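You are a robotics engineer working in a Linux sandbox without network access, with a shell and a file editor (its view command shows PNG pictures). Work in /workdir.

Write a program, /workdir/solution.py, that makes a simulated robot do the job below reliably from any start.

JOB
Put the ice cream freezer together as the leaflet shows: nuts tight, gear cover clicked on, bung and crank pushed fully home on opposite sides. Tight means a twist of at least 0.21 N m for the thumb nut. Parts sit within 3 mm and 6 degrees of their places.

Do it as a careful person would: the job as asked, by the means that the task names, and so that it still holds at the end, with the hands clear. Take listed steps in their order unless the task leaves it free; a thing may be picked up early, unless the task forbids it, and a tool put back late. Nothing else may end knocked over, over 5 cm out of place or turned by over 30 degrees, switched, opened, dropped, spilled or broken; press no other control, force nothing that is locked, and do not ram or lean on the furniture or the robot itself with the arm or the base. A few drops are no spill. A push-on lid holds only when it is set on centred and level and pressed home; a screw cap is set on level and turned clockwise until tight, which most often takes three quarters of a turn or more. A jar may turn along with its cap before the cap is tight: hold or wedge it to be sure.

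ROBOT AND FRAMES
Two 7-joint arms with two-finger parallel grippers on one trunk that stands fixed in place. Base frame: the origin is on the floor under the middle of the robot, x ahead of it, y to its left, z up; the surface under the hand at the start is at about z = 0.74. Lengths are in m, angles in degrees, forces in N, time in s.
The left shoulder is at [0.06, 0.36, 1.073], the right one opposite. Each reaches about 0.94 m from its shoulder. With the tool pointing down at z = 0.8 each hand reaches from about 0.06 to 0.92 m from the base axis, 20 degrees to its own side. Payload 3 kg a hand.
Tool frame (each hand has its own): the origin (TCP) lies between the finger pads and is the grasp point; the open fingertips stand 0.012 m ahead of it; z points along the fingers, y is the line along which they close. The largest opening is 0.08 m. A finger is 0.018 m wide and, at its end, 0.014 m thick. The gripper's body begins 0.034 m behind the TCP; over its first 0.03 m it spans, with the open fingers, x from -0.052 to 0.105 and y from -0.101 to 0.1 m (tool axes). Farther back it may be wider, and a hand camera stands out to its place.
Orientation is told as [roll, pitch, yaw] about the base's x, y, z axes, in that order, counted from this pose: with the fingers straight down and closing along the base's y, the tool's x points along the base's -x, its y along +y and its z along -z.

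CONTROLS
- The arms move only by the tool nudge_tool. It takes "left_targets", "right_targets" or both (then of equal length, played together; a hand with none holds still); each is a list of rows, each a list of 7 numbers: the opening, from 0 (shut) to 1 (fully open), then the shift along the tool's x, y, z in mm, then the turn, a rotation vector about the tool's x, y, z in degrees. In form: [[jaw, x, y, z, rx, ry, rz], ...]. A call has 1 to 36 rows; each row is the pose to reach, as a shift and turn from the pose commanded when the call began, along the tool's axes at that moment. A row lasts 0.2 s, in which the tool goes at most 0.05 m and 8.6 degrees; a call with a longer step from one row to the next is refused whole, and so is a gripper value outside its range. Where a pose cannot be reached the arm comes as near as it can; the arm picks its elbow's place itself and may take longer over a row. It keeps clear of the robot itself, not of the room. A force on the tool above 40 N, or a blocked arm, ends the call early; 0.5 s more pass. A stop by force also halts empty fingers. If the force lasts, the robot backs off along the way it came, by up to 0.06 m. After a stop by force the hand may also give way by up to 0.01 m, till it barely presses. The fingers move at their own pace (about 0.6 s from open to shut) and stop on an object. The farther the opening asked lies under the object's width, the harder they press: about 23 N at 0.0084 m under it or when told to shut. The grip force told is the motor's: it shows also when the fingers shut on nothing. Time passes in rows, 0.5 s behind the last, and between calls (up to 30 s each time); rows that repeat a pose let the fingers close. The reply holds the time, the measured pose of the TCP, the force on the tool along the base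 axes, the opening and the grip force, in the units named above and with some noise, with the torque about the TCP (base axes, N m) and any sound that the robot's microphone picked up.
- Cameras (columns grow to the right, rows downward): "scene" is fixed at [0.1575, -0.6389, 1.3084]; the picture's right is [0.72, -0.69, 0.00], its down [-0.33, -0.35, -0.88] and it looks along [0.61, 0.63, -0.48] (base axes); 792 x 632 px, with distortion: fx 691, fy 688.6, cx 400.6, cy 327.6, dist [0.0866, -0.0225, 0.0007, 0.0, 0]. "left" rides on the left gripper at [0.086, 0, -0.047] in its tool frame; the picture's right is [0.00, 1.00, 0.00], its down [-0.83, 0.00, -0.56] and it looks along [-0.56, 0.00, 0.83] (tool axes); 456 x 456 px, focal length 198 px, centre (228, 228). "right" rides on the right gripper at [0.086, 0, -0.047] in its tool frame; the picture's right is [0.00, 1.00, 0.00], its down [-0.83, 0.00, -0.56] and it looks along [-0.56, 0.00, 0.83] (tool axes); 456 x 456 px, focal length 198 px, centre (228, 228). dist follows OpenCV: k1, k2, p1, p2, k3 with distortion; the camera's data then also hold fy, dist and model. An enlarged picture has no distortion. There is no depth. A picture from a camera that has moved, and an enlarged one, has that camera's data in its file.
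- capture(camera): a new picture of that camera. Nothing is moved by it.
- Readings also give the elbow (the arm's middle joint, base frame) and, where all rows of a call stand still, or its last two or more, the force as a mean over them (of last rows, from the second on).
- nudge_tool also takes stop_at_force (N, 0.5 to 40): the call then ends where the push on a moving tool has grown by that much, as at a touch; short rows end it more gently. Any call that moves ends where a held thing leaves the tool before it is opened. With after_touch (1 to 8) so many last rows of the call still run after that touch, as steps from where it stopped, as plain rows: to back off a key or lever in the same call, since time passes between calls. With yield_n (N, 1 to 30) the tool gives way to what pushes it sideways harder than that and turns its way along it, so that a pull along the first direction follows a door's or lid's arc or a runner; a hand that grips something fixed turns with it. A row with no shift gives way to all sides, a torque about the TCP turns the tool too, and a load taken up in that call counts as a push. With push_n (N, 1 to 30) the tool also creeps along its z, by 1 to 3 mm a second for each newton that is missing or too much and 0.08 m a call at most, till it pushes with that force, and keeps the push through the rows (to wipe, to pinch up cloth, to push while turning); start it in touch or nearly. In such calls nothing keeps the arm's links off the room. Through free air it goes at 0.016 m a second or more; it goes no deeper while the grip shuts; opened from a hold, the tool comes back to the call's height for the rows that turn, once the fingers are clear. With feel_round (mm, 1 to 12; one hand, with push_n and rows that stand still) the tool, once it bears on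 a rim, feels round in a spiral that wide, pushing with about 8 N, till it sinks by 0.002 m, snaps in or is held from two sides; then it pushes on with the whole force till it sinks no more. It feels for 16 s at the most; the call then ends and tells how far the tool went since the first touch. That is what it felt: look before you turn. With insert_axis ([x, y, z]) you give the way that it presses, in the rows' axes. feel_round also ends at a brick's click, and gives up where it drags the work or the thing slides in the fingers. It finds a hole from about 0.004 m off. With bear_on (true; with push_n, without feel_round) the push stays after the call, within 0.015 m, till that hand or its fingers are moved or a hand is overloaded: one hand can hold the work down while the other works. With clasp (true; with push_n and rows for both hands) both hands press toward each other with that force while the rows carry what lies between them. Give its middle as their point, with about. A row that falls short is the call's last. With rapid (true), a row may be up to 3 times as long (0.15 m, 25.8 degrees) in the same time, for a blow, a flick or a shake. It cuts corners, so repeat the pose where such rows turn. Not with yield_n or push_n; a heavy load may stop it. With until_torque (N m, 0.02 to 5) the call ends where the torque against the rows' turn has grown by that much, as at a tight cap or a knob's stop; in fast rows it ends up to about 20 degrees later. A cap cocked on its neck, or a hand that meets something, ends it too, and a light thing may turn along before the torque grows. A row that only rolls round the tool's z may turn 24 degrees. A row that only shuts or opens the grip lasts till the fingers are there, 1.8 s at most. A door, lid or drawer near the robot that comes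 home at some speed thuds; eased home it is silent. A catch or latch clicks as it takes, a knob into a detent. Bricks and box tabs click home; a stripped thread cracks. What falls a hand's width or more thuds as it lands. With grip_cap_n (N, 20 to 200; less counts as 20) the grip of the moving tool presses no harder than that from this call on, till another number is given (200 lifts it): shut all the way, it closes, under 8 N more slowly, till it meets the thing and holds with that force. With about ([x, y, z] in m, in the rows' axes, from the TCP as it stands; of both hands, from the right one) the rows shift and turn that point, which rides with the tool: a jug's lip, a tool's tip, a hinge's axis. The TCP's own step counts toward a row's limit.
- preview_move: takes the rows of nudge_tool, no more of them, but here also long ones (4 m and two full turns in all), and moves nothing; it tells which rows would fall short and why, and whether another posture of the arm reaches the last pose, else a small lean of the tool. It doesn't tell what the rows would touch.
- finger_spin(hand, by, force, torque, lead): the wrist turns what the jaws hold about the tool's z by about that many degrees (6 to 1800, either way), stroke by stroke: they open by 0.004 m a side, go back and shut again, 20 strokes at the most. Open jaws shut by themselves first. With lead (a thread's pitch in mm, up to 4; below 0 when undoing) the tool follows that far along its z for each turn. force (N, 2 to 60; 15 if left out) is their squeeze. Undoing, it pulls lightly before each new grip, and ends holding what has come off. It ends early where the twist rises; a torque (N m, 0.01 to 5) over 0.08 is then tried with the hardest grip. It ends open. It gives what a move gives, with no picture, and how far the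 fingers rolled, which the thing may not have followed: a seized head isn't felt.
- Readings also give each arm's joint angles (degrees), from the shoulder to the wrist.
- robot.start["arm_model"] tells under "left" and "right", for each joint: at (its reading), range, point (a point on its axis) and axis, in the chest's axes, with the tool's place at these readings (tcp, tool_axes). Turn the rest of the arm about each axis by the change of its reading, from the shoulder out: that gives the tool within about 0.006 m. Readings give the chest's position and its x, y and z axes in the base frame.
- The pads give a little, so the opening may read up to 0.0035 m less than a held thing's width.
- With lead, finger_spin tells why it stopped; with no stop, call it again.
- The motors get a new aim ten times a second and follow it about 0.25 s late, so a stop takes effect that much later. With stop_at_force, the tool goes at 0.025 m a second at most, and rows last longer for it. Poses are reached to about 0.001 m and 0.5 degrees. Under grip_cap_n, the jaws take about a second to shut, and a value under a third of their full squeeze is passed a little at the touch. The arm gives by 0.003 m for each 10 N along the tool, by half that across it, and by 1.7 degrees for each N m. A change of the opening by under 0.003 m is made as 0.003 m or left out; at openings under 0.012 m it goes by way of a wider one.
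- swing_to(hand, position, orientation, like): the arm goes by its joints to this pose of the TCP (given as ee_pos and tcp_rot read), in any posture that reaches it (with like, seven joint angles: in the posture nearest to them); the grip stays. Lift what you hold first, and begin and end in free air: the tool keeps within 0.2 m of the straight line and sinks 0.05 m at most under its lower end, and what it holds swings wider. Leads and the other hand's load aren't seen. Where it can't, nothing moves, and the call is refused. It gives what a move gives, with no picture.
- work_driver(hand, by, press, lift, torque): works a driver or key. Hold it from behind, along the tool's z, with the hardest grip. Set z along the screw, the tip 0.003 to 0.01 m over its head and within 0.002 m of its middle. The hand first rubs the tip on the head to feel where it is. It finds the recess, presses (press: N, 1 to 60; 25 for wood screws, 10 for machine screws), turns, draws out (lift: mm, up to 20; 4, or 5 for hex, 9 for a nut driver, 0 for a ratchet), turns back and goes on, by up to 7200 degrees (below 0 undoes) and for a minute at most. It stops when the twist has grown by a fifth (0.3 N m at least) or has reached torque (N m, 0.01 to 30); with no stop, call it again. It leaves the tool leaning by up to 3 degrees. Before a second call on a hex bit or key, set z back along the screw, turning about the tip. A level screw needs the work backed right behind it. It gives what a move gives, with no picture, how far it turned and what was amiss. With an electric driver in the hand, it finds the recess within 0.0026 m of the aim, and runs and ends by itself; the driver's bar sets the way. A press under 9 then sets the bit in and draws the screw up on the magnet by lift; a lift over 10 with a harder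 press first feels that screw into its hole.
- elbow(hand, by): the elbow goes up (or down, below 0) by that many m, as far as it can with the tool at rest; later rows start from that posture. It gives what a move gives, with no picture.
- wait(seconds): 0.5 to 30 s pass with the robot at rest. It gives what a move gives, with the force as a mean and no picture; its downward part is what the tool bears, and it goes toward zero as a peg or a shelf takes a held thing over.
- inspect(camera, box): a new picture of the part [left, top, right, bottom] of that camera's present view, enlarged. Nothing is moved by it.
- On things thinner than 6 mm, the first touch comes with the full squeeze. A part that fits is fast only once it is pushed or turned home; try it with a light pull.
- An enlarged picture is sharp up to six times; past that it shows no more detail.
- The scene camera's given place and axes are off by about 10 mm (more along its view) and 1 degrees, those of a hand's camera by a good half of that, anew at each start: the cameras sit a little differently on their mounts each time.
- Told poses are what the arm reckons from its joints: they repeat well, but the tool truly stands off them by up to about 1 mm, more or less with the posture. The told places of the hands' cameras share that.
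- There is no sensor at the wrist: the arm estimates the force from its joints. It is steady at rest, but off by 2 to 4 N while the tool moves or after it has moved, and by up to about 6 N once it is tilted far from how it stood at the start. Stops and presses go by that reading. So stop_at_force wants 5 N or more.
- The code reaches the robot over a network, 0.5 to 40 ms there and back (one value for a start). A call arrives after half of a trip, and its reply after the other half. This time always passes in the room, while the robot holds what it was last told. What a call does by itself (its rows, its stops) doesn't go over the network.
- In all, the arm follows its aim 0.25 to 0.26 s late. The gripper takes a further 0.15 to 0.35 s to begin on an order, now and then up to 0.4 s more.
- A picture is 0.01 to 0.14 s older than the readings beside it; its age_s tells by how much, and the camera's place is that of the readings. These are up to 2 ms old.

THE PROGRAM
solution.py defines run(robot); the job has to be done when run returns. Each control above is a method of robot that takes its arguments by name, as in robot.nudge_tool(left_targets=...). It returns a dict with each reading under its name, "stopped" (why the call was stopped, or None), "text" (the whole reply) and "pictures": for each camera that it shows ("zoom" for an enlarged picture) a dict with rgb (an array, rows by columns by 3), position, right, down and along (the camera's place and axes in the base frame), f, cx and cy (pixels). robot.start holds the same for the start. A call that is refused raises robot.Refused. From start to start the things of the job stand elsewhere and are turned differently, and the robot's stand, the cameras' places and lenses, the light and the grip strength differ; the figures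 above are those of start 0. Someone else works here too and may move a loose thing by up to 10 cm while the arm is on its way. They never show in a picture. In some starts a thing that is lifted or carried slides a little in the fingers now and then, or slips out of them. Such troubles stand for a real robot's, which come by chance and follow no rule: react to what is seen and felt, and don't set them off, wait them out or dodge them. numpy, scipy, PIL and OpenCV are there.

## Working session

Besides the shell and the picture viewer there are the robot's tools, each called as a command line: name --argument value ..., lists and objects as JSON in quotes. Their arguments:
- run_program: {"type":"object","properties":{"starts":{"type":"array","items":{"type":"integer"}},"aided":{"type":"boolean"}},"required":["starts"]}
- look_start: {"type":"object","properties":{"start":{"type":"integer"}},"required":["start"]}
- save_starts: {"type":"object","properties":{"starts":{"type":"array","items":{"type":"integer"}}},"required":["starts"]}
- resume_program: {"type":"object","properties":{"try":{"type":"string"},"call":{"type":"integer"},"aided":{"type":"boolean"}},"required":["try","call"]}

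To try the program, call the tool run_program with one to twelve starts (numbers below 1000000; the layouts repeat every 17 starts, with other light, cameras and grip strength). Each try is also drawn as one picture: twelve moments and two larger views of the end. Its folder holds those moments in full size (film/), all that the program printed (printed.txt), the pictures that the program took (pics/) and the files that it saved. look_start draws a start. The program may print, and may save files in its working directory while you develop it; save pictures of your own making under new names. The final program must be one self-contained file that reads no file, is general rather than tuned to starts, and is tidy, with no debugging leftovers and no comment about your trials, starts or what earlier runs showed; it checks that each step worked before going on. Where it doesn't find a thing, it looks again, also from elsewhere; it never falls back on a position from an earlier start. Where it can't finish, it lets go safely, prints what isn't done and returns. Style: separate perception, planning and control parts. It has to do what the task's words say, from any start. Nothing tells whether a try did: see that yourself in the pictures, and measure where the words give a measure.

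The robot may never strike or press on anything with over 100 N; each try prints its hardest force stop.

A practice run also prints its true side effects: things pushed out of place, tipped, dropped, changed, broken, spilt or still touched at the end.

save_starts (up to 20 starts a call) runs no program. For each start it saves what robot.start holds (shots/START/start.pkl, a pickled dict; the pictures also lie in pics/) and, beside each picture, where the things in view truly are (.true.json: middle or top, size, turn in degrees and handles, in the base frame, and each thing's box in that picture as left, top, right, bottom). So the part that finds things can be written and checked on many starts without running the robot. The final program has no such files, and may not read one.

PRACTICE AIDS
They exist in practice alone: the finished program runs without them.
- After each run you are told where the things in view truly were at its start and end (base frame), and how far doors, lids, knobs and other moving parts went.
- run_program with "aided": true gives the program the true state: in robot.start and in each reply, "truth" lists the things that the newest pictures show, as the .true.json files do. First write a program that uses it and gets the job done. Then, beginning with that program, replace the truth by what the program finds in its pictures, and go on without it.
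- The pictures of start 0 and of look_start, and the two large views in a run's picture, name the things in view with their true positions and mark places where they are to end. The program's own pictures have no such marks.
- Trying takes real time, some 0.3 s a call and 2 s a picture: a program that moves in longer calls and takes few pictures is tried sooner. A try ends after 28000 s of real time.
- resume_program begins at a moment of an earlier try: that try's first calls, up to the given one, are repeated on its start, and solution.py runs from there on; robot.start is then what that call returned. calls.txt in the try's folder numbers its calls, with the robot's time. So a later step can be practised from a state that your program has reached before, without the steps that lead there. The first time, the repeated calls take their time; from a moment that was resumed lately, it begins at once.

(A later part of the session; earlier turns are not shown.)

```bash
cd /workdir/dev; cat p4_planning.py
```

```text
# ----------------------------------------------------------------------------
# Planning: what an arm can reach, how far it stays from things, and its ways
# ----------------------------------------------------------------------------

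SHOULDERS = {"left": np.array([0.06, 0.36, 1.073]), "right": np.array([0.06, -0.36, 1.073])}
UPPER_ARM, FOREARM, WRIST_OFFSET, HAND_LENGTH = 0.3266, 0.3928, 0.088, 0.207
ROLL_MIDDLE, ROLL_RANGE = -45.0, 164.0
DOWN = pose(axes=np.diag([-1.0, 1.0, -1.0]))
FULL_GAP, FINGERTIPS = 0.08, np.array([(9, 0, 12), (-9, 0, 12)]) * MM
TUB_FOOT, FREE_DEPTH = 0.065, 0.93
HOVER, ABOVE_ALL = 0.07, 1.0
PASSING_PLAY = 0.014
MEETING_POINTS = [(x, y, 1.1) for x in (0.58, 0.66) for y in (-0.15, 0.24)]


def tool_pose(position, yaw=0.0, pitch=0.0, roll=0.0):
    return pose(position) @ turn(Z, yaw) @ turn(Y, pitch) @ turn(X, roll) @ DOWN


PARKED = {"left": tool_pose((0.42, 0.50, 1.12), -25, 5), "right": tool_pose((0.42, -0.50, 1.12), 25, 5)}


def aimed_at(point, distance, yaw, pitch=0.0):
    """The tool pose from which the hand's camera looks at the point."""
    axes = tool_pose((0, 0, 0), yaw, pitch)
    return moved(axes, point - apply(axes @ CAMERA, distance * Z))


@dataclass
class Posture:
    """The arm behind a tool pose, with its elbow up. Each link is two ends and a radius."""

    links: list
    slack: float
    swivel: float
    bend: float
    roll: float

    @classmethod
    def of(cls, side, tool):
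        shoulder, axis = SHOULDERS[side], tool[:3, 2]
        flange = tool[:3, 3] - HAND_LENGTH * axis
        forearm = unit(unit(flange - shoulder) - 0.3 * Z)
        for _ in range(4):
            across = unit(forearm - (forearm @ axis) * axis)
            wrist = flange - WRIST_OFFSET * across
            span, way = np.linalg.norm(wrist - shoulder), unit(wrist - shoulder)
            ahead = min((UPPER_ARM ** 2 - FOREARM ** 2 + span ** 2) / (2 * span), UPPER_ARM)
            up = unit(Z - way[2] * way)
            elbow = shoulder + ahead * way + np.sqrt(max(UPPER_ARM ** 2 - ahead ** 2, 0)) * up
            link = unit(wrist - elbow)
            forearm = unit(link - 0.215 * unit(up - (up @ link) * link))
        sideways = np.cross(way, up)
        swivel = np.degrees(np.arctan2(axis @ sideways, axis @ np.cross(forearm, sideways)))
        bend = np.degrees(np.arccos(np.clip(forearm @ axis, -1, 1)))
        mirror = -1 if side == "left" else 1
        roll = mirror * np.degrees(np.arctan2(across @ tool[:3, 1], -across @ tool[:3, 0]))
        inward = mirror * np.cross(across, axis)
        links = [(flange, wrist, 0.06), (wrist, wrist - FOREARM * forearm, 0.065),
                 (wrist + 0.08 * inward, wrist - 0.3 * forearm + 0.06 * inward, 0.07)]
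        return cls(links, UPPER_ARM + FOREARM - span, swivel, bend, wrap(roll - ROLL_MIDDLE))

    def possible(self, margin=1.0):
        return (self.slack > 2 * MM + 6 * MM * margin and abs(self.roll) < ROLL_RANGE - 10 * margin
                and self.bend > 6 + 10 * margin and abs(self.swivel) < 130 - 15 * margin)

    @property
    def strain(self):
        return ramp(-self.slack, -0.04, 0) ** 2 + ramp(abs(self.roll), 110, ROLL_RANGE) ** 2 + ramp(-self.bend, -35, -10) ** 2


def distance_to_link(points, a, b):
    share = np.clip((points - a) @ (b - a) / ((b - a) @ (b - a)), 0, 1)
    return np.linalg.norm(points - a - share[:, None] * (b - a), axis=1)


class Surroundings:
    """Everything that one hand has to keep clear of, as points, and the tool poses that led to trouble."""

    FAR = 0.04

    def __init__(self, solids, shunned=()):
        self.clouds, self.shunned = [], shunned
        for shape, where in solids:
            centre, radius = shape.ball()
            self.clouds.append((apply(where, shape.skin(6 * MM)[0]), apply(where, centre), radius))

    def near(self, centre, radius):
        clouds = [points for points, middle, size in self.clouds if np.linalg.norm(middle - centre) < size + radius + self.FAR]
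        points = np.vstack(clouds + [np.empty((0, 3))])
        return points[np.linalg.norm(points - centre, axis=1) < radius + self.FAR]

    def room_for(self, shape, where):
        centre, radius = shape.ball()
        points = self.near(apply(where, centre), radius)
        return float(np.min(shape.distance(apply(inverse(where), points)), initial=self.FAR))

    def room_for_arm(self, side, tool, gap):
        hand, arm = hand_shape(round(gap, 3)), Posture.of(side, tool)
        body = apply(tool, np.vstack(hand.hulls()[6:]))
        room = min(self.room_for(hand, tool), body[:, 2].min() - TABLE)
        for a, b, radius in arm.links:
            points = self.near((a + b) / 2, np.linalg.norm(b - a) / 2 + radius)
            room = min(room, np.min(distance_to_link(points, a, b), initial=min(a[2], b[2]) - TABLE) - radius)
        return room


def spin_between(start, goal):
    """How much of the turn from one pose to the other goes about the vertical."""
    _, _, z, w = Rotation.from_matrix(goal[:3, :3] @ start[:3, :3].T).as_quat()
    return wrap(2 * np.degrees(np.arctan2(z, w)))


def way_out(tool):
    """The way in which the open hand leaves a part: straight up, or backwards if the hand lies rather flat."""
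    return Z if lean(tool @ DOWN) < 43 else -tool[:3, 2]


def upright(tool):
    return tool_pose(tool[:3, 3], spin_between(DOWN, tool))


def sweep(start, goal, step, angle, laps=0):
    """Poses from start to goal: along a line, turning about the vertical and leaning over evenly."""
    spin = spin_between(start, goal) + 360 * laps
    tip = rotation_of(turn(Z, -spin) @ pose(axes=goal[:3, :3] @ start[:3, :3].T))
    way = goal[:3, 3] - start[:3, 3]
    count = max(1, int(np.ceil(max(np.linalg.norm(way) / step, np.hypot(spin, np.linalg.norm(tip)) / angle))))
    return [pose(start[:3, 3] + share * way) @ turn(Z, share * spin) @ turn(tip, share) @ pose(axes=start[:3, :3])
            for share in np.arange(1, count + 1) / count]


def way_between(side, start, goal, step=0.015, angle=4.0):
    """The sweep that turns the way round that the wrist allows."""
    def winding(laps):
        rolls = [Posture.of(side, tool).roll for tool in [start] + sweep(start, goal, 0.1, 30, laps)]
        return abs(np.unwrap(rolls, period=360)).max() + abs(laps)

    return sweep(start, goal, step, angle, min((0, 1, -1), key=winding))


def lifted(side, tool, height):
    """The tool raised to at least that height, and drawn in as far as the arm needs."""
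    tool = moved(tool, max(height - tool[2, 3], 0) * Z)
    inward = unit((SHOULDERS[side] - tool[:3, 3]) * (1, 1, 0))
    return moved(tool, inward * max(15 * MM - Posture.of(side, tool).slack, 0) * 1.2)


def route_corners(side, start, goal):
    """Ways worth trying, the simplest first: straight, lifted, and lifted with the hand upright.

    A hand that is to lie flat above the parts, or lay so, turns over up there.
    """
    low, high = sorted((start, goal), key=lambda tool: tool[2, 3])
    turns_over = high[2, 3] > ABOVE_ALL and lean(high @ DOWN) > 43
    if not turns_over:
        yield [start, goal]
    for height in np.arange(high[2, 3] if turns_over else low[2, 3] + 0.04, 1.27, 0.04):
        first, last = lifted(side, start, height), lifted(side, goal, height)
        yield [start, first, last, goal]
        if max(lean(start @ DOWN), lean(goal @ DOWN)) > 12:
            yield [start, first, lifted(side, upright(first), height), lifted(side, upright(last), height), last, goal]


def split_at_descent(start, poses):
    """The poses before the tool begins to sink among the parts, and those from there on."""
    heights = np.array([tool[2, 3] for tool in [start] + poses])
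    sinking = np.flatnonzero((heights[1:] < ABOVE_ALL) & (np.diff(heights) < -2 * MM))
    count = sinking[0] if len(sinking) else len(poses)
    return poses[:count], poses[count:]


class Router:
    """Finds a clear way for a hand and its load."""

    def __init__(self, side, start, goal, gap, load, surroundings):
        self.side, self.start, self.goal = side, start, goal
        self.gap, self.load, self.surroundings = gap, load, surroundings
        self.ends = [(tool[:3, 3], self.room(tool)) for tool in (start, goal)]
        self.least_bend = min([22.0] + [Posture.of(side, tool).bend - 4 for tool in (start, goal)])

    def room(self, tool):
        free = self.surroundings.room_for_arm(self.side, tool, self.gap)
        return min(free, self.surroundings.room_for(self.load.shape, tool @ self.load.local)) if self.load else free

    def legs(self, corners):
        return [way_between(self.side, a, b) for a, b in zip(corners, corners[1:]) if not np.allclose(a, b, atol=1e-4)]

    def margin(self, tool):
        """The share of the wanted room that is left at this pose."""
        arm = Posture.of(self.side, tool)
        if not arm.possible(0) or arm.bend < self.least_bend:
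            return 0.0
        wanted = min([15 * MM] + [free - 0.3 * abs(free) + 0.05 * np.linalg.norm(tool[:3, 3] - end) for end, free in self.ends])
        return min(1 + (self.room(tool) - wanted) / (abs(wanted) + MM), 1.0)

    def best(self, ways):
        """The first of the ways with all the wanted room, else the one with the most."""
        best, best_margin = None, 0.3
        for corners in ways:
            least = 1.0
            for tool in itertools.chain(*self.legs(corners)):
                if (least := min(least, self.margin(tool))) <= best_margin:
                    break
            else:
                best, best_margin = corners, least
                if least == 1.0:
                    break
        return best

    def step_aside(self, tool):
        """A pose near the tool from which the way up is clear."""
        asides = [moved(tool, reach * turn(Z, angle)[:3, 0] + 0.02 * Z) for reach in (0.03, 0.07) for angle in range(0, 360, 45)]
        way = self.best([tool, aside, lifted(self.side, aside, ABOVE_ALL)] for aside in [tool] + asides)
        return way[1] if way else tool

    def ways(self):
        yield from route_corners(self.side, self.start, self.goal)
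        for corners in route_corners(self.side, self.step_aside(self.start), self.step_aside(self.goal)):
            yield [self.start, *corners, self.goal]
        first, last = (lifted(self.side, tool, ABOVE_ALL + 0.05) for tool in (self.start, self.goal))
        yield [self.start, first, PARKED[self.side], last, self.goal]

    def plan(self):
        """The poses along the way; None if there is no way."""
        corners = self.best(self.ways())
        return corners and [tool for leg in self.legs(corners) for tool in leg[:-1:2] + leg[-1:]]


@dataclass
class Grasp:
    """A tool pose in a part's frame, the part's width there and the opening to come with.

    A makeshift grasp only serves to move the part on the table.
    """

    tool: np.ndarray
    width: float
    opening: float
    cost: float = 0.0
    makeshift: bool = False


def usual_grasps(thing):
    def made(point, yaws, pitches, width, opening, cost=0.0, makeshift=False):
        return [Grasp(inverse(thing.rest) @ tool_pose(np.array(point) * MM, yaw, pitch), width * MM, opening * MM,
                      cost + abs(pitch - pitches[0]) / 20, makeshift) for yaw in yaws for pitch in pitches]

    def round_about(grasps, angles):
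        return [replace(grasp, tool=turn(Z, angle) @ grasp.tool) for angle in angles for grasp in grasps]

    anyway, square_on, both_ways = range(0, 360, 15), range(0, 360, 90), (0, 180)
    if thing.kind == "tub":
        return (round_about(made((0, 84, 150), both_ways, (0,), 12, 44), np.arange(16) * 22.5)
                + round_about(made((104, 0, 179), both_ways, (0,), 28, 48, 1), (0, 90, -90)))
    if thing.kind == "can":
        return round_about(made((0, 45.2, 134), both_ways, (0, -12, -24, -34), 4, 20), anyway)
    if thing.kind == "dasher":
        return made((0, 0, 187), square_on, (0, -10, -18, -25, -32, -40), 6.9, 30)
    if thing.kind == "lid":
        return made((0, 0, 31), anyway, (0, -15, 15, -25), 30, 50)
    if thing.kind == "frame":
        return ([grasp for x in (47, 60, 76) for grasp in made((x, 0, 20), both_ways, (0, -15, 15), 22, 40, (x - 47) / 8)]
                + round_about(made((0, 35, 26.5), both_ways, (0, 20, -20, 32, -32), 5, 20, 4, True), range(-30, 211, 30)))
    if thing.kind == "nut":
        return made((0, 0, 15), anyway, (0,), 27, 48) + made((0, 0, 17), anyway, (20, -20, 32), 27, 48, 2, True)
    if thing.kind == "gear":
        return made((0, 0, 23), square_on, (0, -15, 15, -25, 25), 19.2, 36)
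    if thing.kind == "cover":
        return made((0, 0, 42), anyway, (0, -12, -24, -32), 24, 46)
    if thing.kind == "bung":
        return made((-13, 0, 16.5), (180,), (40, 34), 20, 40) + made((-9, 0, 15), both_ways, (0, 20, -20, 35), 20, 40, 2, True)
    return made((8, 0, 15), (180,), (0, -10, -20), 24, 42) + made((9, 0, 17), (0,), (10, 20, 0, 30), 24, 42, 1)


def pinches(thing):
    """Where the jaws can shut on the part: poses with y across it, each with the part's width there and an opening."""
    def made(point, width, opening, turns):
        return [(turned @ pose(np.array(point) * MM), width * MM, opening * MM) for turned in turns]

    anyway = [turn(Z, angle) for angle in range(0, 360, 15)]
    round_peg = [shift(z=10 * MM) @ turn(X, angle) for angle in (0, 90)]
    return {
        "bung": made((-9, 0, 0), 20, 36, round_peg) + made((13, 0, 0), 12, 28, round_peg),
        "can": made((0, 45.2, 131), 4, 22, anyway),
        "dasher": made((0, 0, 132), 9, 26, anyway[:12]) + made((0, 0, 148), 9, 26, anyway[:12]),
        "lid": made((0, 49, 3), 5, 20, anyway) + made((0, 0, 23), 30, 46, anyway[:12]),
        "frame": made((78, 0, 12), 22, 38, anyway[:1]) + made((95, 0, 12), 22, 38, anyway[:1]),
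        "nut": made((0, 0, 9), 27, 42, anyway[:12]),
        "gear": made((0, 0, 2), 57, 72, anyway[:12]) + made((0, 0, 17), 19.2, 34, anyway[:12:6]),
        "cover": made((0, 0, 9), 74, 80, anyway[:12]) + made((0, 0, 36), 24, 40, anyway[:12]),
        "crank": made((48, -72, 0), 24, 40, [turn(X, 90)]) + made((10, 0, 0), 24, 40, [turn(X, 90)]),
    }[thing.kind]


def stays_off(shape, tool, gap):
    """Whether the hand, at this pose in the part's frame, touches the part with its pads at most."""
    return hand_shape(round(max(gap + 4 * MM, 12 * MM), 3)).distance(apply(inverse(tool), shape.skin(6 * MM)[0])).min() > MM


def lowest(tool, gap):
    """How far the hand stays above the table."""
    return apply(tool, np.vstack(hand_shape(round(gap, 3)).hulls()))[:, 2].min() - TABLE


def grasps_at(thing, where):
    """All the grasps that the part allows when it lies like that."""
    found = []
    for pinch, width, opening in pinches(thing):
        if abs((where @ pinch)[2, 1]) > 0.18:
            continue
        for pitch, flip in itertools.product(range(0, 360, 15), (0, 180)):
            for depth in (0, 4, 8):
                tool = pinch @ turn(Y, pitch) @ turn(Z, flip) @ shift(z=-depth * MM)
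                if lowest(where @ tool, opening) < 1.2 * MM:
                    continue
                ways = where[:3, :3].T @ way_out(where @ tool), -tool[:3, 2]
                if stays_off(thing.shape, tool, width) and all(
                        stays_off(thing.shape, moved(tool, distance * way), opening) for way in ways for distance in (0.012, 0.03)):
                    cost = depth / 8 + lean(where @ tool @ DOWN) / 60 + 5 * abs((where @ pinch)[2, 1]) + 10 * max(width - 0.05, 0)
                    found.append(Grasp(tool, width, opening, cost, True))
                    break
    return found


def straddles(can):
    """Ways to set the open fingertips on a can that lies on its side, since it is wider than the jaws open."""
    found, yaw = [], heading(can.pose @ inverse(ALONG_X))
    height = np.sqrt((CAN_RADIUS * MM) ** 2 - (FULL_GAP / 2) ** 2)
    for along, roll, pitch, flip in itertools.product((35, 70, 105), (-12, 0, 12), range(-40, 41, 20), (0, 180)):
        leaning = tool_pose((0, 0, 0), 0, pitch) @ turn(Z, flip)
        tool = moved(leaning, (height - apply(leaning, FINGERTIPS)[:, 2].min()) * Z)
        tool = inverse(can.pose) @ flat(*apply(can.pose, along * MM * Z), yaw) @ turn(X, roll) @ tool
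        if stays_off(can.shape, tool, FULL_GAP):
            found.append(Grasp(tool, FULL_GAP, FULL_GAP, abs(roll) / 12 + abs(pitch) / 30 + abs(along - 65) / 60, True))
    return found


def grasps_for(thing):
    return grasps_at(thing, thing.pose) if thing.tumbled else usual_grasps(thing)


def tool_cost(side, tools, gap, surroundings):
    """How awkward these tool poses are; infinite if one is out of reach or lacks room."""
    arms = [Posture.of(side, tool) for tool in tools]
    if not all(arm.possible() for arm in arms) or lowest(tools[0], gap) < 0:
        return np.inf
    room = min(surroundings.room_for_arm(side, tool, gap) for tool in tools)
    if room < 3 * MM:
        return np.inf
    farthest = max(apply(tool, np.vstack(hand_shape(FULL_GAP).hulls()))[:, 0].max() for tool in tools)
    troubles = sum(distance < 0.09 and angle < 25 for distance, angle in (apart(tools[0], tool) for tool in surroundings.shunned))
    return 2 * max(arm.strain for arm in arms) + 2 * ramp(-room, -0.02, 0) ** 2 + 50 * max(farthest - FREE_DEPTH, 0) + 2 * troubles


@dataclass
class Choice:
    """A hand and a grasp that bring a part to a goal, and the tool poses on its first and last stretch.

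    Where the other hand has to pick the part up, the giver's goal is where the hands meet.
    """

    side: str
    grasp: Grasp
    goal: np.ndarray
    cost: float
    tools: list
    giver: object = None

    def blocked_by(self, shape, where):
        surroundings = Surroundings([(shape, where)])
        room = min(surroundings.room_for_arm(self.side, tool, self.grasp.opening) for tool in self.tools)
        return room < 0.012 or bool(self.giver and self.giver.blocked_by(shape, where))


def stretch(tool, approach=None):
    """Poses on the hand's way to this one: with a load along the approach, without one along its way out."""
    approach = HOVER * way_out(tool) if approach is None else approach
    return [moved(tool, share * approach) for share in (0, 1, 0.5)]


def rolls_over(side, tools):
    """Whether the wrist would have to pass the end of its range."""
    return np.ptp([Posture.of(side, tool).roll for tool in tools]) > 200


class GraspPlanner:
    """Chooses among a part's grasps in given surroundings."""

    def __init__(self, grasps, surroundings, sides=SIDES):
        self.grasps, self.surroundings, self.sides, self.costs = grasps, surroundings, sides, {}

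    def cost(self, side, tools, gap):
        key = side, *np.round(np.r_[tools[0][:3].ravel(), tools[1][:3, 3], gap], 3)
        if key not in self.costs:
            self.costs[key] = tool_cost(side, tools, gap, self.surroundings)
        return self.costs[key]

    def choose(self, start, goals, approach=0.04 * Z):
        """The best way to bring the part from the start (None: anywhere) to one of the goals; None if there is none."""
        best, least = None, np.inf
        for side, grasp in itertools.product(self.sides, self.grasps if goals else []):
            tool = (goals[0] if start is None else start) @ grasp.tool
            base, first = grasp.cost + 3 * abs(tool[1, 3] - SHOULDERS[side][1]), []
            if base < least and start is not None:
                base += self.cost(side, first := stretch(tool), grasp.opening)
            for goal in goals if base < least else []:
                last = stretch(goal @ grasp.tool, approach)
                total = base + apart(tool, last[0])[1] / 300
                if total < least and (total := total + self.cost(side, last, grasp.width + 0.012)) < least:
                    best, least = Choice(side, grasp, goal, total, first + last), total
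        return best

    def access(self, where):
        """The best way to take the part where it is."""
        return self.choose(where, [where])

    def slide(self, way):
        """The best way to slide the part along these poses; None if there is none."""
        best, least = None, np.inf
        for side, grasp in itertools.product(self.sides, self.grasps):
            tools = [where @ grasp.tool for where in way]
            cost = grasp.cost + self.cost(side, stretch(tools[0]), grasp.opening)
            if cost < least and not rolls_over(side, tools):
                cost += tool_cost(side, stretch(tools[-1]) + tools[1:-1], grasp.opening, self.surroundings)
                if cost < least:
                    best, least = Choice(side, grasp, way[-1], cost, tools), cost
        return best


def other_side(side):
    return SIDES[1 - SIDES.index(side)]


def hands_fit(giving, taking):
    """Whether two hands can hold a part at once, and come and go along their axes."""
    for still, moving in ((giving, taking), (taking, giving)):
        holder = Surroundings([(hand_shape(round(still.width, 3)), still.tool)])
        for gap, back in itertools.product((moving.width, min(moving.width + PASSING_PLAY, FULL_GAP)), (0, 0.015, 0.04)):
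            if holder.room_for(hand_shape(round(gap, 3)), moving.tool @ shift(z=-back)) < 4 * MM:
                return False
    return True


def easily_reached(side, tool):
    """Whether the hand gets there straight from its parking place, with the wrist neither stretched nor folded."""
    arms = (Posture.of(side, on_way) for on_way in way_between(side, PARKED[side], tool, 0.04, 8))
    return all(arm.possible() and 28 < arm.bend < 135 for arm in arms)


def meeting_for(pick, taking, surroundings):
    """The best pose in which to hold the part out to the other hand; None if there is none."""
    grasps, options = {pick.side: pick.grasp, other_side(pick.side): taking}, []
    for yaw, pitch, roll in itertools.product(range(0, 360, 15), (15, 30, 45, 60, 75, 90), range(0, 360, 15)):
        turned = tool_pose((0, 0, 0), yaw, pitch) @ turn(Z, roll) @ inverse(pick.grasp.tool)
        left, right = ((turned @ grasps[side].tool)[:3, 2] for side in SIDES)
        if right[1] - left[1] < 0.8 or max(left[2], right[2]) > 0.1:
            continue
        for point in MEETING_POINTS:
            arms = [Posture.of(side, pose(point) @ turned @ grasps[side].tool) for side in SIDES]
            if all(arm.possible(1.2) for arm in arms):
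                cost = sum(arm.strain + (arm.swivel / 90) ** 2 + ((arm.bend - 75) / 60) ** 2 for arm in arms)
                options.append((cost, pose(point) @ turned))
    for _, where in sorted(options, key=lambda option: option[0]):
        ways = {side: stretch(where @ grasp.tool, -HOVER * (where @ grasp.tool)[:3, 2]) for side, grasp in grasps.items()}
        if all(tool_cost(side, tools, FULL_GAP, surroundings) < 1.5 and easily_reached(side, tools[0]) and easily_reached(side, tools[1])
               for side, tools in ways.items()):
            return where
    return None


def plan_handover(where, giving, taking, surroundings, finish):
    """Picks the part up with one of the first grasps and takes it over with one of the second; None if that fails.

    Finish chooses, with a planner for the taking hand, where the part goes from there.
    """
    picks = [GraspPlanner([grasp], surroundings, [side]).access(where) for grasp in giving for side in SIDES]
    pairs = [(pick.cost + grasp.cost + pick.grasp.tool[:3, 2] @ grasp.tool[:3, 2], pick, grasp)
             for pick in filter(None, picks) for grasp in taking]
    fitting = ((pick, grasp) for _, pick, grasp in sorted(pairs, key=lambda pair: pair[0])[:3000] if hands_fit(pick.grasp, grasp))
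    for pick, grasp in itertools.islice(fitting, 30):
        meeting = meeting_for(pick, grasp, surroundings)
        if meeting is not None and (choice := finish(GraspPlanner([grasp], surroundings, [other_side(pick.side)]))):
            return replace(choice, giver=replace(pick, goal=meeting))
    return None


def detour(thing, places):
    """How far the part would have to go. Places near the table's edge, where it could roll off, count as farther."""
    return np.linalg.norm(places - thing.spot[:2], axis=-1) + 2 * np.maximum(TABLE_FRONT + 0.15 - places[..., 0], 0)


def free_places(thing, taken, wanted_room):
    """Places for the part on the table, within easy reach and away from the taken points; the handiest first."""
    grid = np.mgrid[0.55:0.8:0.02, -0.46:0.64:0.02].reshape(2, -1).T
    size = np.linalg.norm((thing.outline - thing.spot)[:, :2], axis=1).max()
    room = cKDTree(taken[:, :2]).query(grid)[0] - size
    usable = (room > 0.015) & (grid[:, 0] - size > TABLE_FRONT + 0.02)
    return [grid[i] for i in np.argsort(detour(thing, grid) - 3 * np.minimum(room, wanted_room)) if usable[i]]


def sliding(shape, start, goal, step, angle):
    """A part's poses from start to goal, as it slides along and turns about its middle."""
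    middle = pose(shape.ball()[0])
    return [start] + [where @ inverse(middle) for where in sweep(start @ middle, goal @ middle, step, angle)]


def slides_clear(shape, way, surroundings):
    """Whether a part keeps off the others on its way, and off the table's front and back."""
    points = np.vstack([apply(where, shape.hulls()[0]) for where in way])
    strays = points[(points[:, 0] < TABLE_FRONT + 0.03) | (points[:, 0] > FREE_DEPTH)]
    wanted = min(surroundings.room_for(shape, way[0]) - MM, 8 * MM)
    return (np.max(shape.distance(apply(inverse(way[0]), strays)), initial=0) < 0.012
            and all(surroundings.room_for(shape, where) > wanted for where in way))


def plan_drag(can, surroundings):
    """Slides a can on its side to where it has room, or turns it there, so that a hand gets at its rim; None if that fails."""
    by_rim, astride = (GraspPlanner(grasps, surroundings) for grasps in (grasps_for(can), straddles(can)))

    def drag(start, goal):
        way = sliding(can.shape, start, goal, 0.03, 20)
        return slides_clear(can.shape, way, surroundings) and astride.slide(way)

    options, middle = [], pose(apply(can.pose, can.shape.ball()[0]))
    for offset in sorted(15 * lattice(X, Y, 16 * MM), key=np.linalg.norm):
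        there, stays = moved(can.pose, offset), np.linalg.norm(offset) < MM
        if slide := drag(can.pose, there):
            for angle in range(-165, 166, 15):
                goal = moved(middle, offset) @ turn(Z, angle) @ inverse(middle) @ can.pose
                if (pinch := by_rim.access(goal)) and (spin := drag(there, goal)):
                    options.append((pinch.cost + spin.cost, spin if stays else slide))
        if len(options) > (0 if stays else 12):
            break
    return min(options, key=lambda option: option[0])[1] if options else None


def drag_twist(start, goal, hold):
    """The twist on a grip that drags the tub from start to goal, as a lever of its friction."""
    spin, way = np.radians(spin_between(start, goal)), goal[:3, 3] - start[:3, 3]
    levers = [np.cross(where[:3, :3] @ hold[:3, 3], way)[2] for where in [start] + sweep(start, goal, 0.04, 20)]
    return np.abs(TUB_FOOT ** 2 * spin - np.array(levers)).max() / np.hypot(np.linalg.norm(way), TUB_FOOT * spin)
```

```bash
cd /workdir/dev; cat p2_parts.py | sed -n 1,220p
```

```text
# ----------------------------------------------------------------------------
# The parts, each in its own frame: z up from its foot, x toward the crank side
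# ----------------------------------------------------------------------------

STUD_SPAN, STUD_TOP, LUG_TOP, RIM_TOP = 104.0, 199.0, 177.0, 165.0
SPOUT_END, SPOUT_HEIGHT = 110.0, 105.0
SOCKET_END, SOCKET_HEIGHT, FRAME_PLATE = 106.0, 21.0, 10.0
CAN_RADIUS, CAN_TOP = 46.0, 140.0


def square(half, z):
    return [(half, half, z), (-half, half, z), (-half, -half, z), (half, -half, z)]


def tub_shape():
    s = Shape()
    s.lathe([(0, 0), (79, 0), (90.5, RIM_TOP), (79.5, RIM_TOP), (68, 14), (0, 14)], "wood")
    corners = np.radians(11.25 + 22.5 * np.arange(16))
    for radius, z, count in ((91.8, RIM_TOP - 0.2, 4), (79.9, RIM_TOP - 0.2, 4), (81.3, 0, 2)):
        s.loop([(radius * np.cos(a), radius * np.sin(a), z) for a in corners], count)
    for angle in (90, -90, 0):
        lug = turn(Z, angle)
        s.box((84, -14, RIM_TOP), (116, 14, LUG_TOP), "green", lug)
        s.box((88, -10, 130), (99, 10, RIM_TOP), "green", lug)
        s.loop([(84.2, -13.7, 176.8), (115.8, -13.7, 176.8), (115.8, 13.7, 176.8), (84.2, 13.7, 176.8)], 5, lug)
    spout = shift(z=SPOUT_HEIGHT * MM) @ turn(Y, -90)
    s.lathe([(10.9, 85), (10.9, SPOUT_END), (6, SPOUT_END), (6, 85)], "brass", spout)
    s.outline((10.9, 90), (10.9, SPOUT_END), 8, spout)
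    s.ring(10.9, SPOUT_END, 24, spout)
    s.ring(7.7, SPOUT_END, 16, spout)
    s.lathe([(58, 14), (58, 32), (55, 32), (47, 14)], "mirror")
    s.ring(58.3, 32, 24)
    s.ring(54.9, 32, 24)
    return s


@functools.cache
def lugs_shape():
    """The lugs on the tub's rim."""
    s = Shape()
    for angle in (90, -90, 0):
        s.box((84, -14, 130), (116, 14, LUG_TOP), "green", turn(Z, angle))
    return s


def stud_shape():
    s = Shape()
    s.lathe([(3, LUG_TOP), (3, STUD_TOP - 1), (2.2, STUD_TOP), (0, STUD_TOP)], "mirror")
    s.outline((2.9, LUG_TOP + 1), (2.9, STUD_TOP - 1), 20)
    s.ring(2.2, STUD_TOP, 16)
    return s


def bung_shape():
    s = Shape()
    peg = shift(z=10 * MM) @ ALONG_X
    s.box((-18, -10, 0), (0, 10, 20), "wood")
    s.lathe([(6, 0), (6, 16), (4.3, 18.8), (0, 18.8)], "wood", peg)
    s.outline((6, 0), (6, 16), 8, peg)
    s.ring(4.3, 18.8, 14, peg)
    for j in (9.4, -9.4):
        for k in (9.4, -9.4):
            s.line((-18, j, 10 + k), (0, j, 10 + k), 5)
        for x in (-17.6, -0.6):
            s.line((x, j, 0), (x, j, 20), 5)
            s.line((x, -10, 10 + j), (x, 10, 10 + j), 5)
    return s


def can_shape():
    s = Shape()
    s.lathe([(0, 0), (CAN_RADIUS, 0), (CAN_RADIUS, CAN_TOP), (44.4, CAN_TOP)], "mirror")
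    s.lathe([(44.4, CAN_TOP), (44.4, 3), (0, 3)], "dark")
    for radius, z, count in ((44.4, CAN_TOP, 64), (CAN_RADIUS, CAN_TOP, 32), (44, 0, 32)):
        s.ring(radius, z, count)
    s.outline((CAN_RADIUS, 5), (CAN_RADIUS, CAN_TOP), 12)
    return s


def dasher_shape():
    s = Shape()
    s.lathe([(0, 0), (4.5, 0), (4.5, 170), (0, 170)], "mirror")
    s.box((-3.45, -3.45, 170), (3.45, 3.45, 194), "mirror")
    s.outline((4.5, 115), (4.5, 170), 12)
    for a, b in zip(square(3.45, 170), square(3.45, 192)):
        s.line(a, b, 6)
    s.loop(square(3.45, 192), 3)
    s.loop(square(1.5, 194), 2)
    for angle in (0, 90, 180, 270):
        wing, wooden = turn(Z, angle), angle % 180 == 90
        half = 2.5 if wooden else 1.6
        s.box((33, -half, 22), (40.5, half, 111), "wood" if wooden else "mirror", wing)
        for z in (22, 63, 104):
            s.box((4, -1.6, z), (33, 1.6, z + 7), "mirror", wing)
        for j in (1, -1):
            s.line((6, j * 1.6, 111), (33, j * 1.6, 111), 6, wing)
            s.line((40.5, j * half, 24), (40.5, j * half, 111), 10, wing)
    return s


def block_shape():
    s = Shape()
    s.box((-45, -45, 0), (45, 45, 21), "wood")
    s.loop(square(45, 21), 14)
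    s.loop(square(45, 0), 8)
    return s


def lid_shape():
    s = Shape()
    underside = [(5.3, 13.7), (11, 8), (46.6, 8), (48.5, 0), (50.6, 0)]
    s.lathe([*underside, (51, 10), (49.2, 12), (15, 12), (15, 28), (5.3, 28), underside[0]], "steel")
    for radius, z, count in ((49.2, 12, 56), (15, 28, 24), (15, 12, 24), (5.3, 28, 24), (11, 8, 24), (48.5, 0, 32), (50.6, 0, 32)):
        s.ring(radius, z, count)
    s.outline((15, 12), (15, 28), 4)
    return s


def frame_shape():
    s = Shape()
    plate, end, top = FRAME_PLATE, SOCKET_END, 30
    s.lathe([(5.6, 0), (37, 0), (37, 21.2), (32.9, 21.2), (32.9, plate), (5.6, plate), (5.6, 0)], "green")
    for radius, z, count in ((37, 21.2, 40), (32.9, 21.2, 40), (32.9, plate, 30), (5.6, plate, 20), (37, 0, 30)):
        s.ring(radius, z, count)
    for k in (1, -1):
        s.box((-14, min(k * 35, k * 118), 0), (14, max(k * 35, k * 118), plate), "green")
        for z in (0, plate):
            s.line((-14, k * 118, z), (14, k * 118, z), 6)
            for j in (14, -14):
                s.line((j, k * 38, z), (j, k * 118, z), 12)
        s.ring(3.6, plate, 14, shift(y=k * STUD_SPAN * MM))
        s.line((40.4, k * 9, top), (end, k * 9, top), 12)
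        s.line((38, k * 11, 0), (end, k * 11, 0), 12)
        s.line((end, k * 9, plate), (end, k * 9, top), 5)
    s.loop([(end, j, SOCKET_HEIGHT + k) for j, k, _ in square(6, 0)], 4)
    s.box((36, -11, 0), (end, 11, top - 2), "green")
    s.box((40.4, -9, 12), (end, 9, top), "green")
    for x in (40.4, end):
        s.line((x, -9, top), (x, 9, top), 6)
    return s


def nut_shape():
    s = Shape()
    s.lathe([(3.2, 0), (8.1, 0), (8.1, 5), (12.9, 5), (13.7, 6), (13.7, 14), (13, 15), (3.2, 15), (3.2, 0)], "brass")
    for radius, z, count in ((13.1, 15, 32), (3.2, 15, 24), (12.9, 5, 24), (8.1, 5, 16), (8.1, 0, 16), (3.9, 0, 16)):
        s.ring(radius, z, count)
    return s


def gear_shape():
    s = Shape()
    s.lathe([(0, 2), (4.4, 2), (5.9, 0), (28.5, 0), (28.5, 2), (19.2, 6.6), (0, 6.6)], "brass")
    s.box((-9.6, -9.6, 6), (9.6, 9.6, 22), "brass")
    s.loop(square(9.6, 22), 7)
    s.loop(square(3.85, 22), 6)
    s.loop(square(3.85, 2), 4)
    for radius, z, count in ((19.2, 6.6, 24), (28, 1.5, 24), (25.9, 0, 24), (5.9, 0, 16)):
        s.ring(radius, z, count)
    for a, b in zip(square(9.6, 8), square(9.6, 22)):
        s.line(a, b, 4)
    return s


def cover_shape():
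    s = Shape()
    dome = [(37.1, 3.5), (36.4, 13.5), (30.3, 19.9), (12, 28.9), (12.1, 40)]
    s.lathe([(0, 0), (32, 0), (32, 3.5), *dome, (10.3, 41.5), (0, 41.5)], "green")
    for low, high, count in zip(dome, dome[1:], (40, 12, 32, 20)):
        s.outline(low, high, 4)
        s.ring(*low, count)
    s.ring(10.7, 41, 16)
    return s


def crank_shape():
    """The shank points along -x from the hub's face and the arm hangs along -z."""
    s = Shape()
    s.box((-38, -4, -4), (0, 4, 4), "mirror")
    for j in (4, -4):
        s.line((-38, j, -4), (-38, j, 4), 3)
        s.line((-38, -4, j), (-38, 4, j), 3)
        for k in (4, -4):
            s.line((-38, j, k), (0, j, k), 8)
    s.lathe([(0, 0), (12, 0), (12, 26), (0, 26)], "green", ALONG_X)
    s.outline((12, 1), (12, 25), 6, ALONG_X)
    s.ring(11.7, 0.8, 20, ALONG_X)
    s.ring(11.7, 25.7, 20, ALONG_X)
    s.box((19.6, -6.8, -80), (25.1, 6.8, -10), "green")
    for x, y in itertools.product((19.6, 25.1), (6.8, -6.8)):
        s.line((x, y, -14), (x, y, -60), 8)
    handle = shift(z=-72 * MM) @ ALONG_X
    profile = [(0, 25), (7, 25), (12, 35), (12, 87.5), (7.3, 95.1), (0, 95.1)]
    s.lathe(profile, "red", handle)
    for a, b, count in zip(profile[1:4], profile[2:5], (3, 12, 3)):
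        s.outline(a, b, count, handle)
    s.ring(7.3, 95.1, 14, handle)
    return s


@functools.cache
def hand_shape(gap, whole=True):
    """A hand in its tool frame, with the fingers this far apart."""
    s = Shape()
    half = gap / MM / 2
    for side in (turn(Z, 0), turn(Z, 180)):
        s.box((-9, half, -8), (9, half + 14, 12), "finger", side)
        s.box((-10, half + 4, -20), (10, half + 21, -8), "finger", side)
        s.box((-11, half + 4, -34), (11, half + 27, -20), "finger", side)
    s.box((-22, -103, -110), (22, 104, -34), "body")
    if whole:
        s.box((-32, -80, -108), (32, 80, -44), "body")
        s.box((-53, -25, -81), (-30, 25, -42), "body")
        s.box((72, -15, -83), (112, 15, -46), "body")
        s.box((25, -6, -98), (80, 6, -70), "body")
        s.box((-32, -95, -152), (32, 100, -108), "body")
        s.lathe([(0, -290), (47, -290), (47, -105), (0, -105)], "body")
    return s
```

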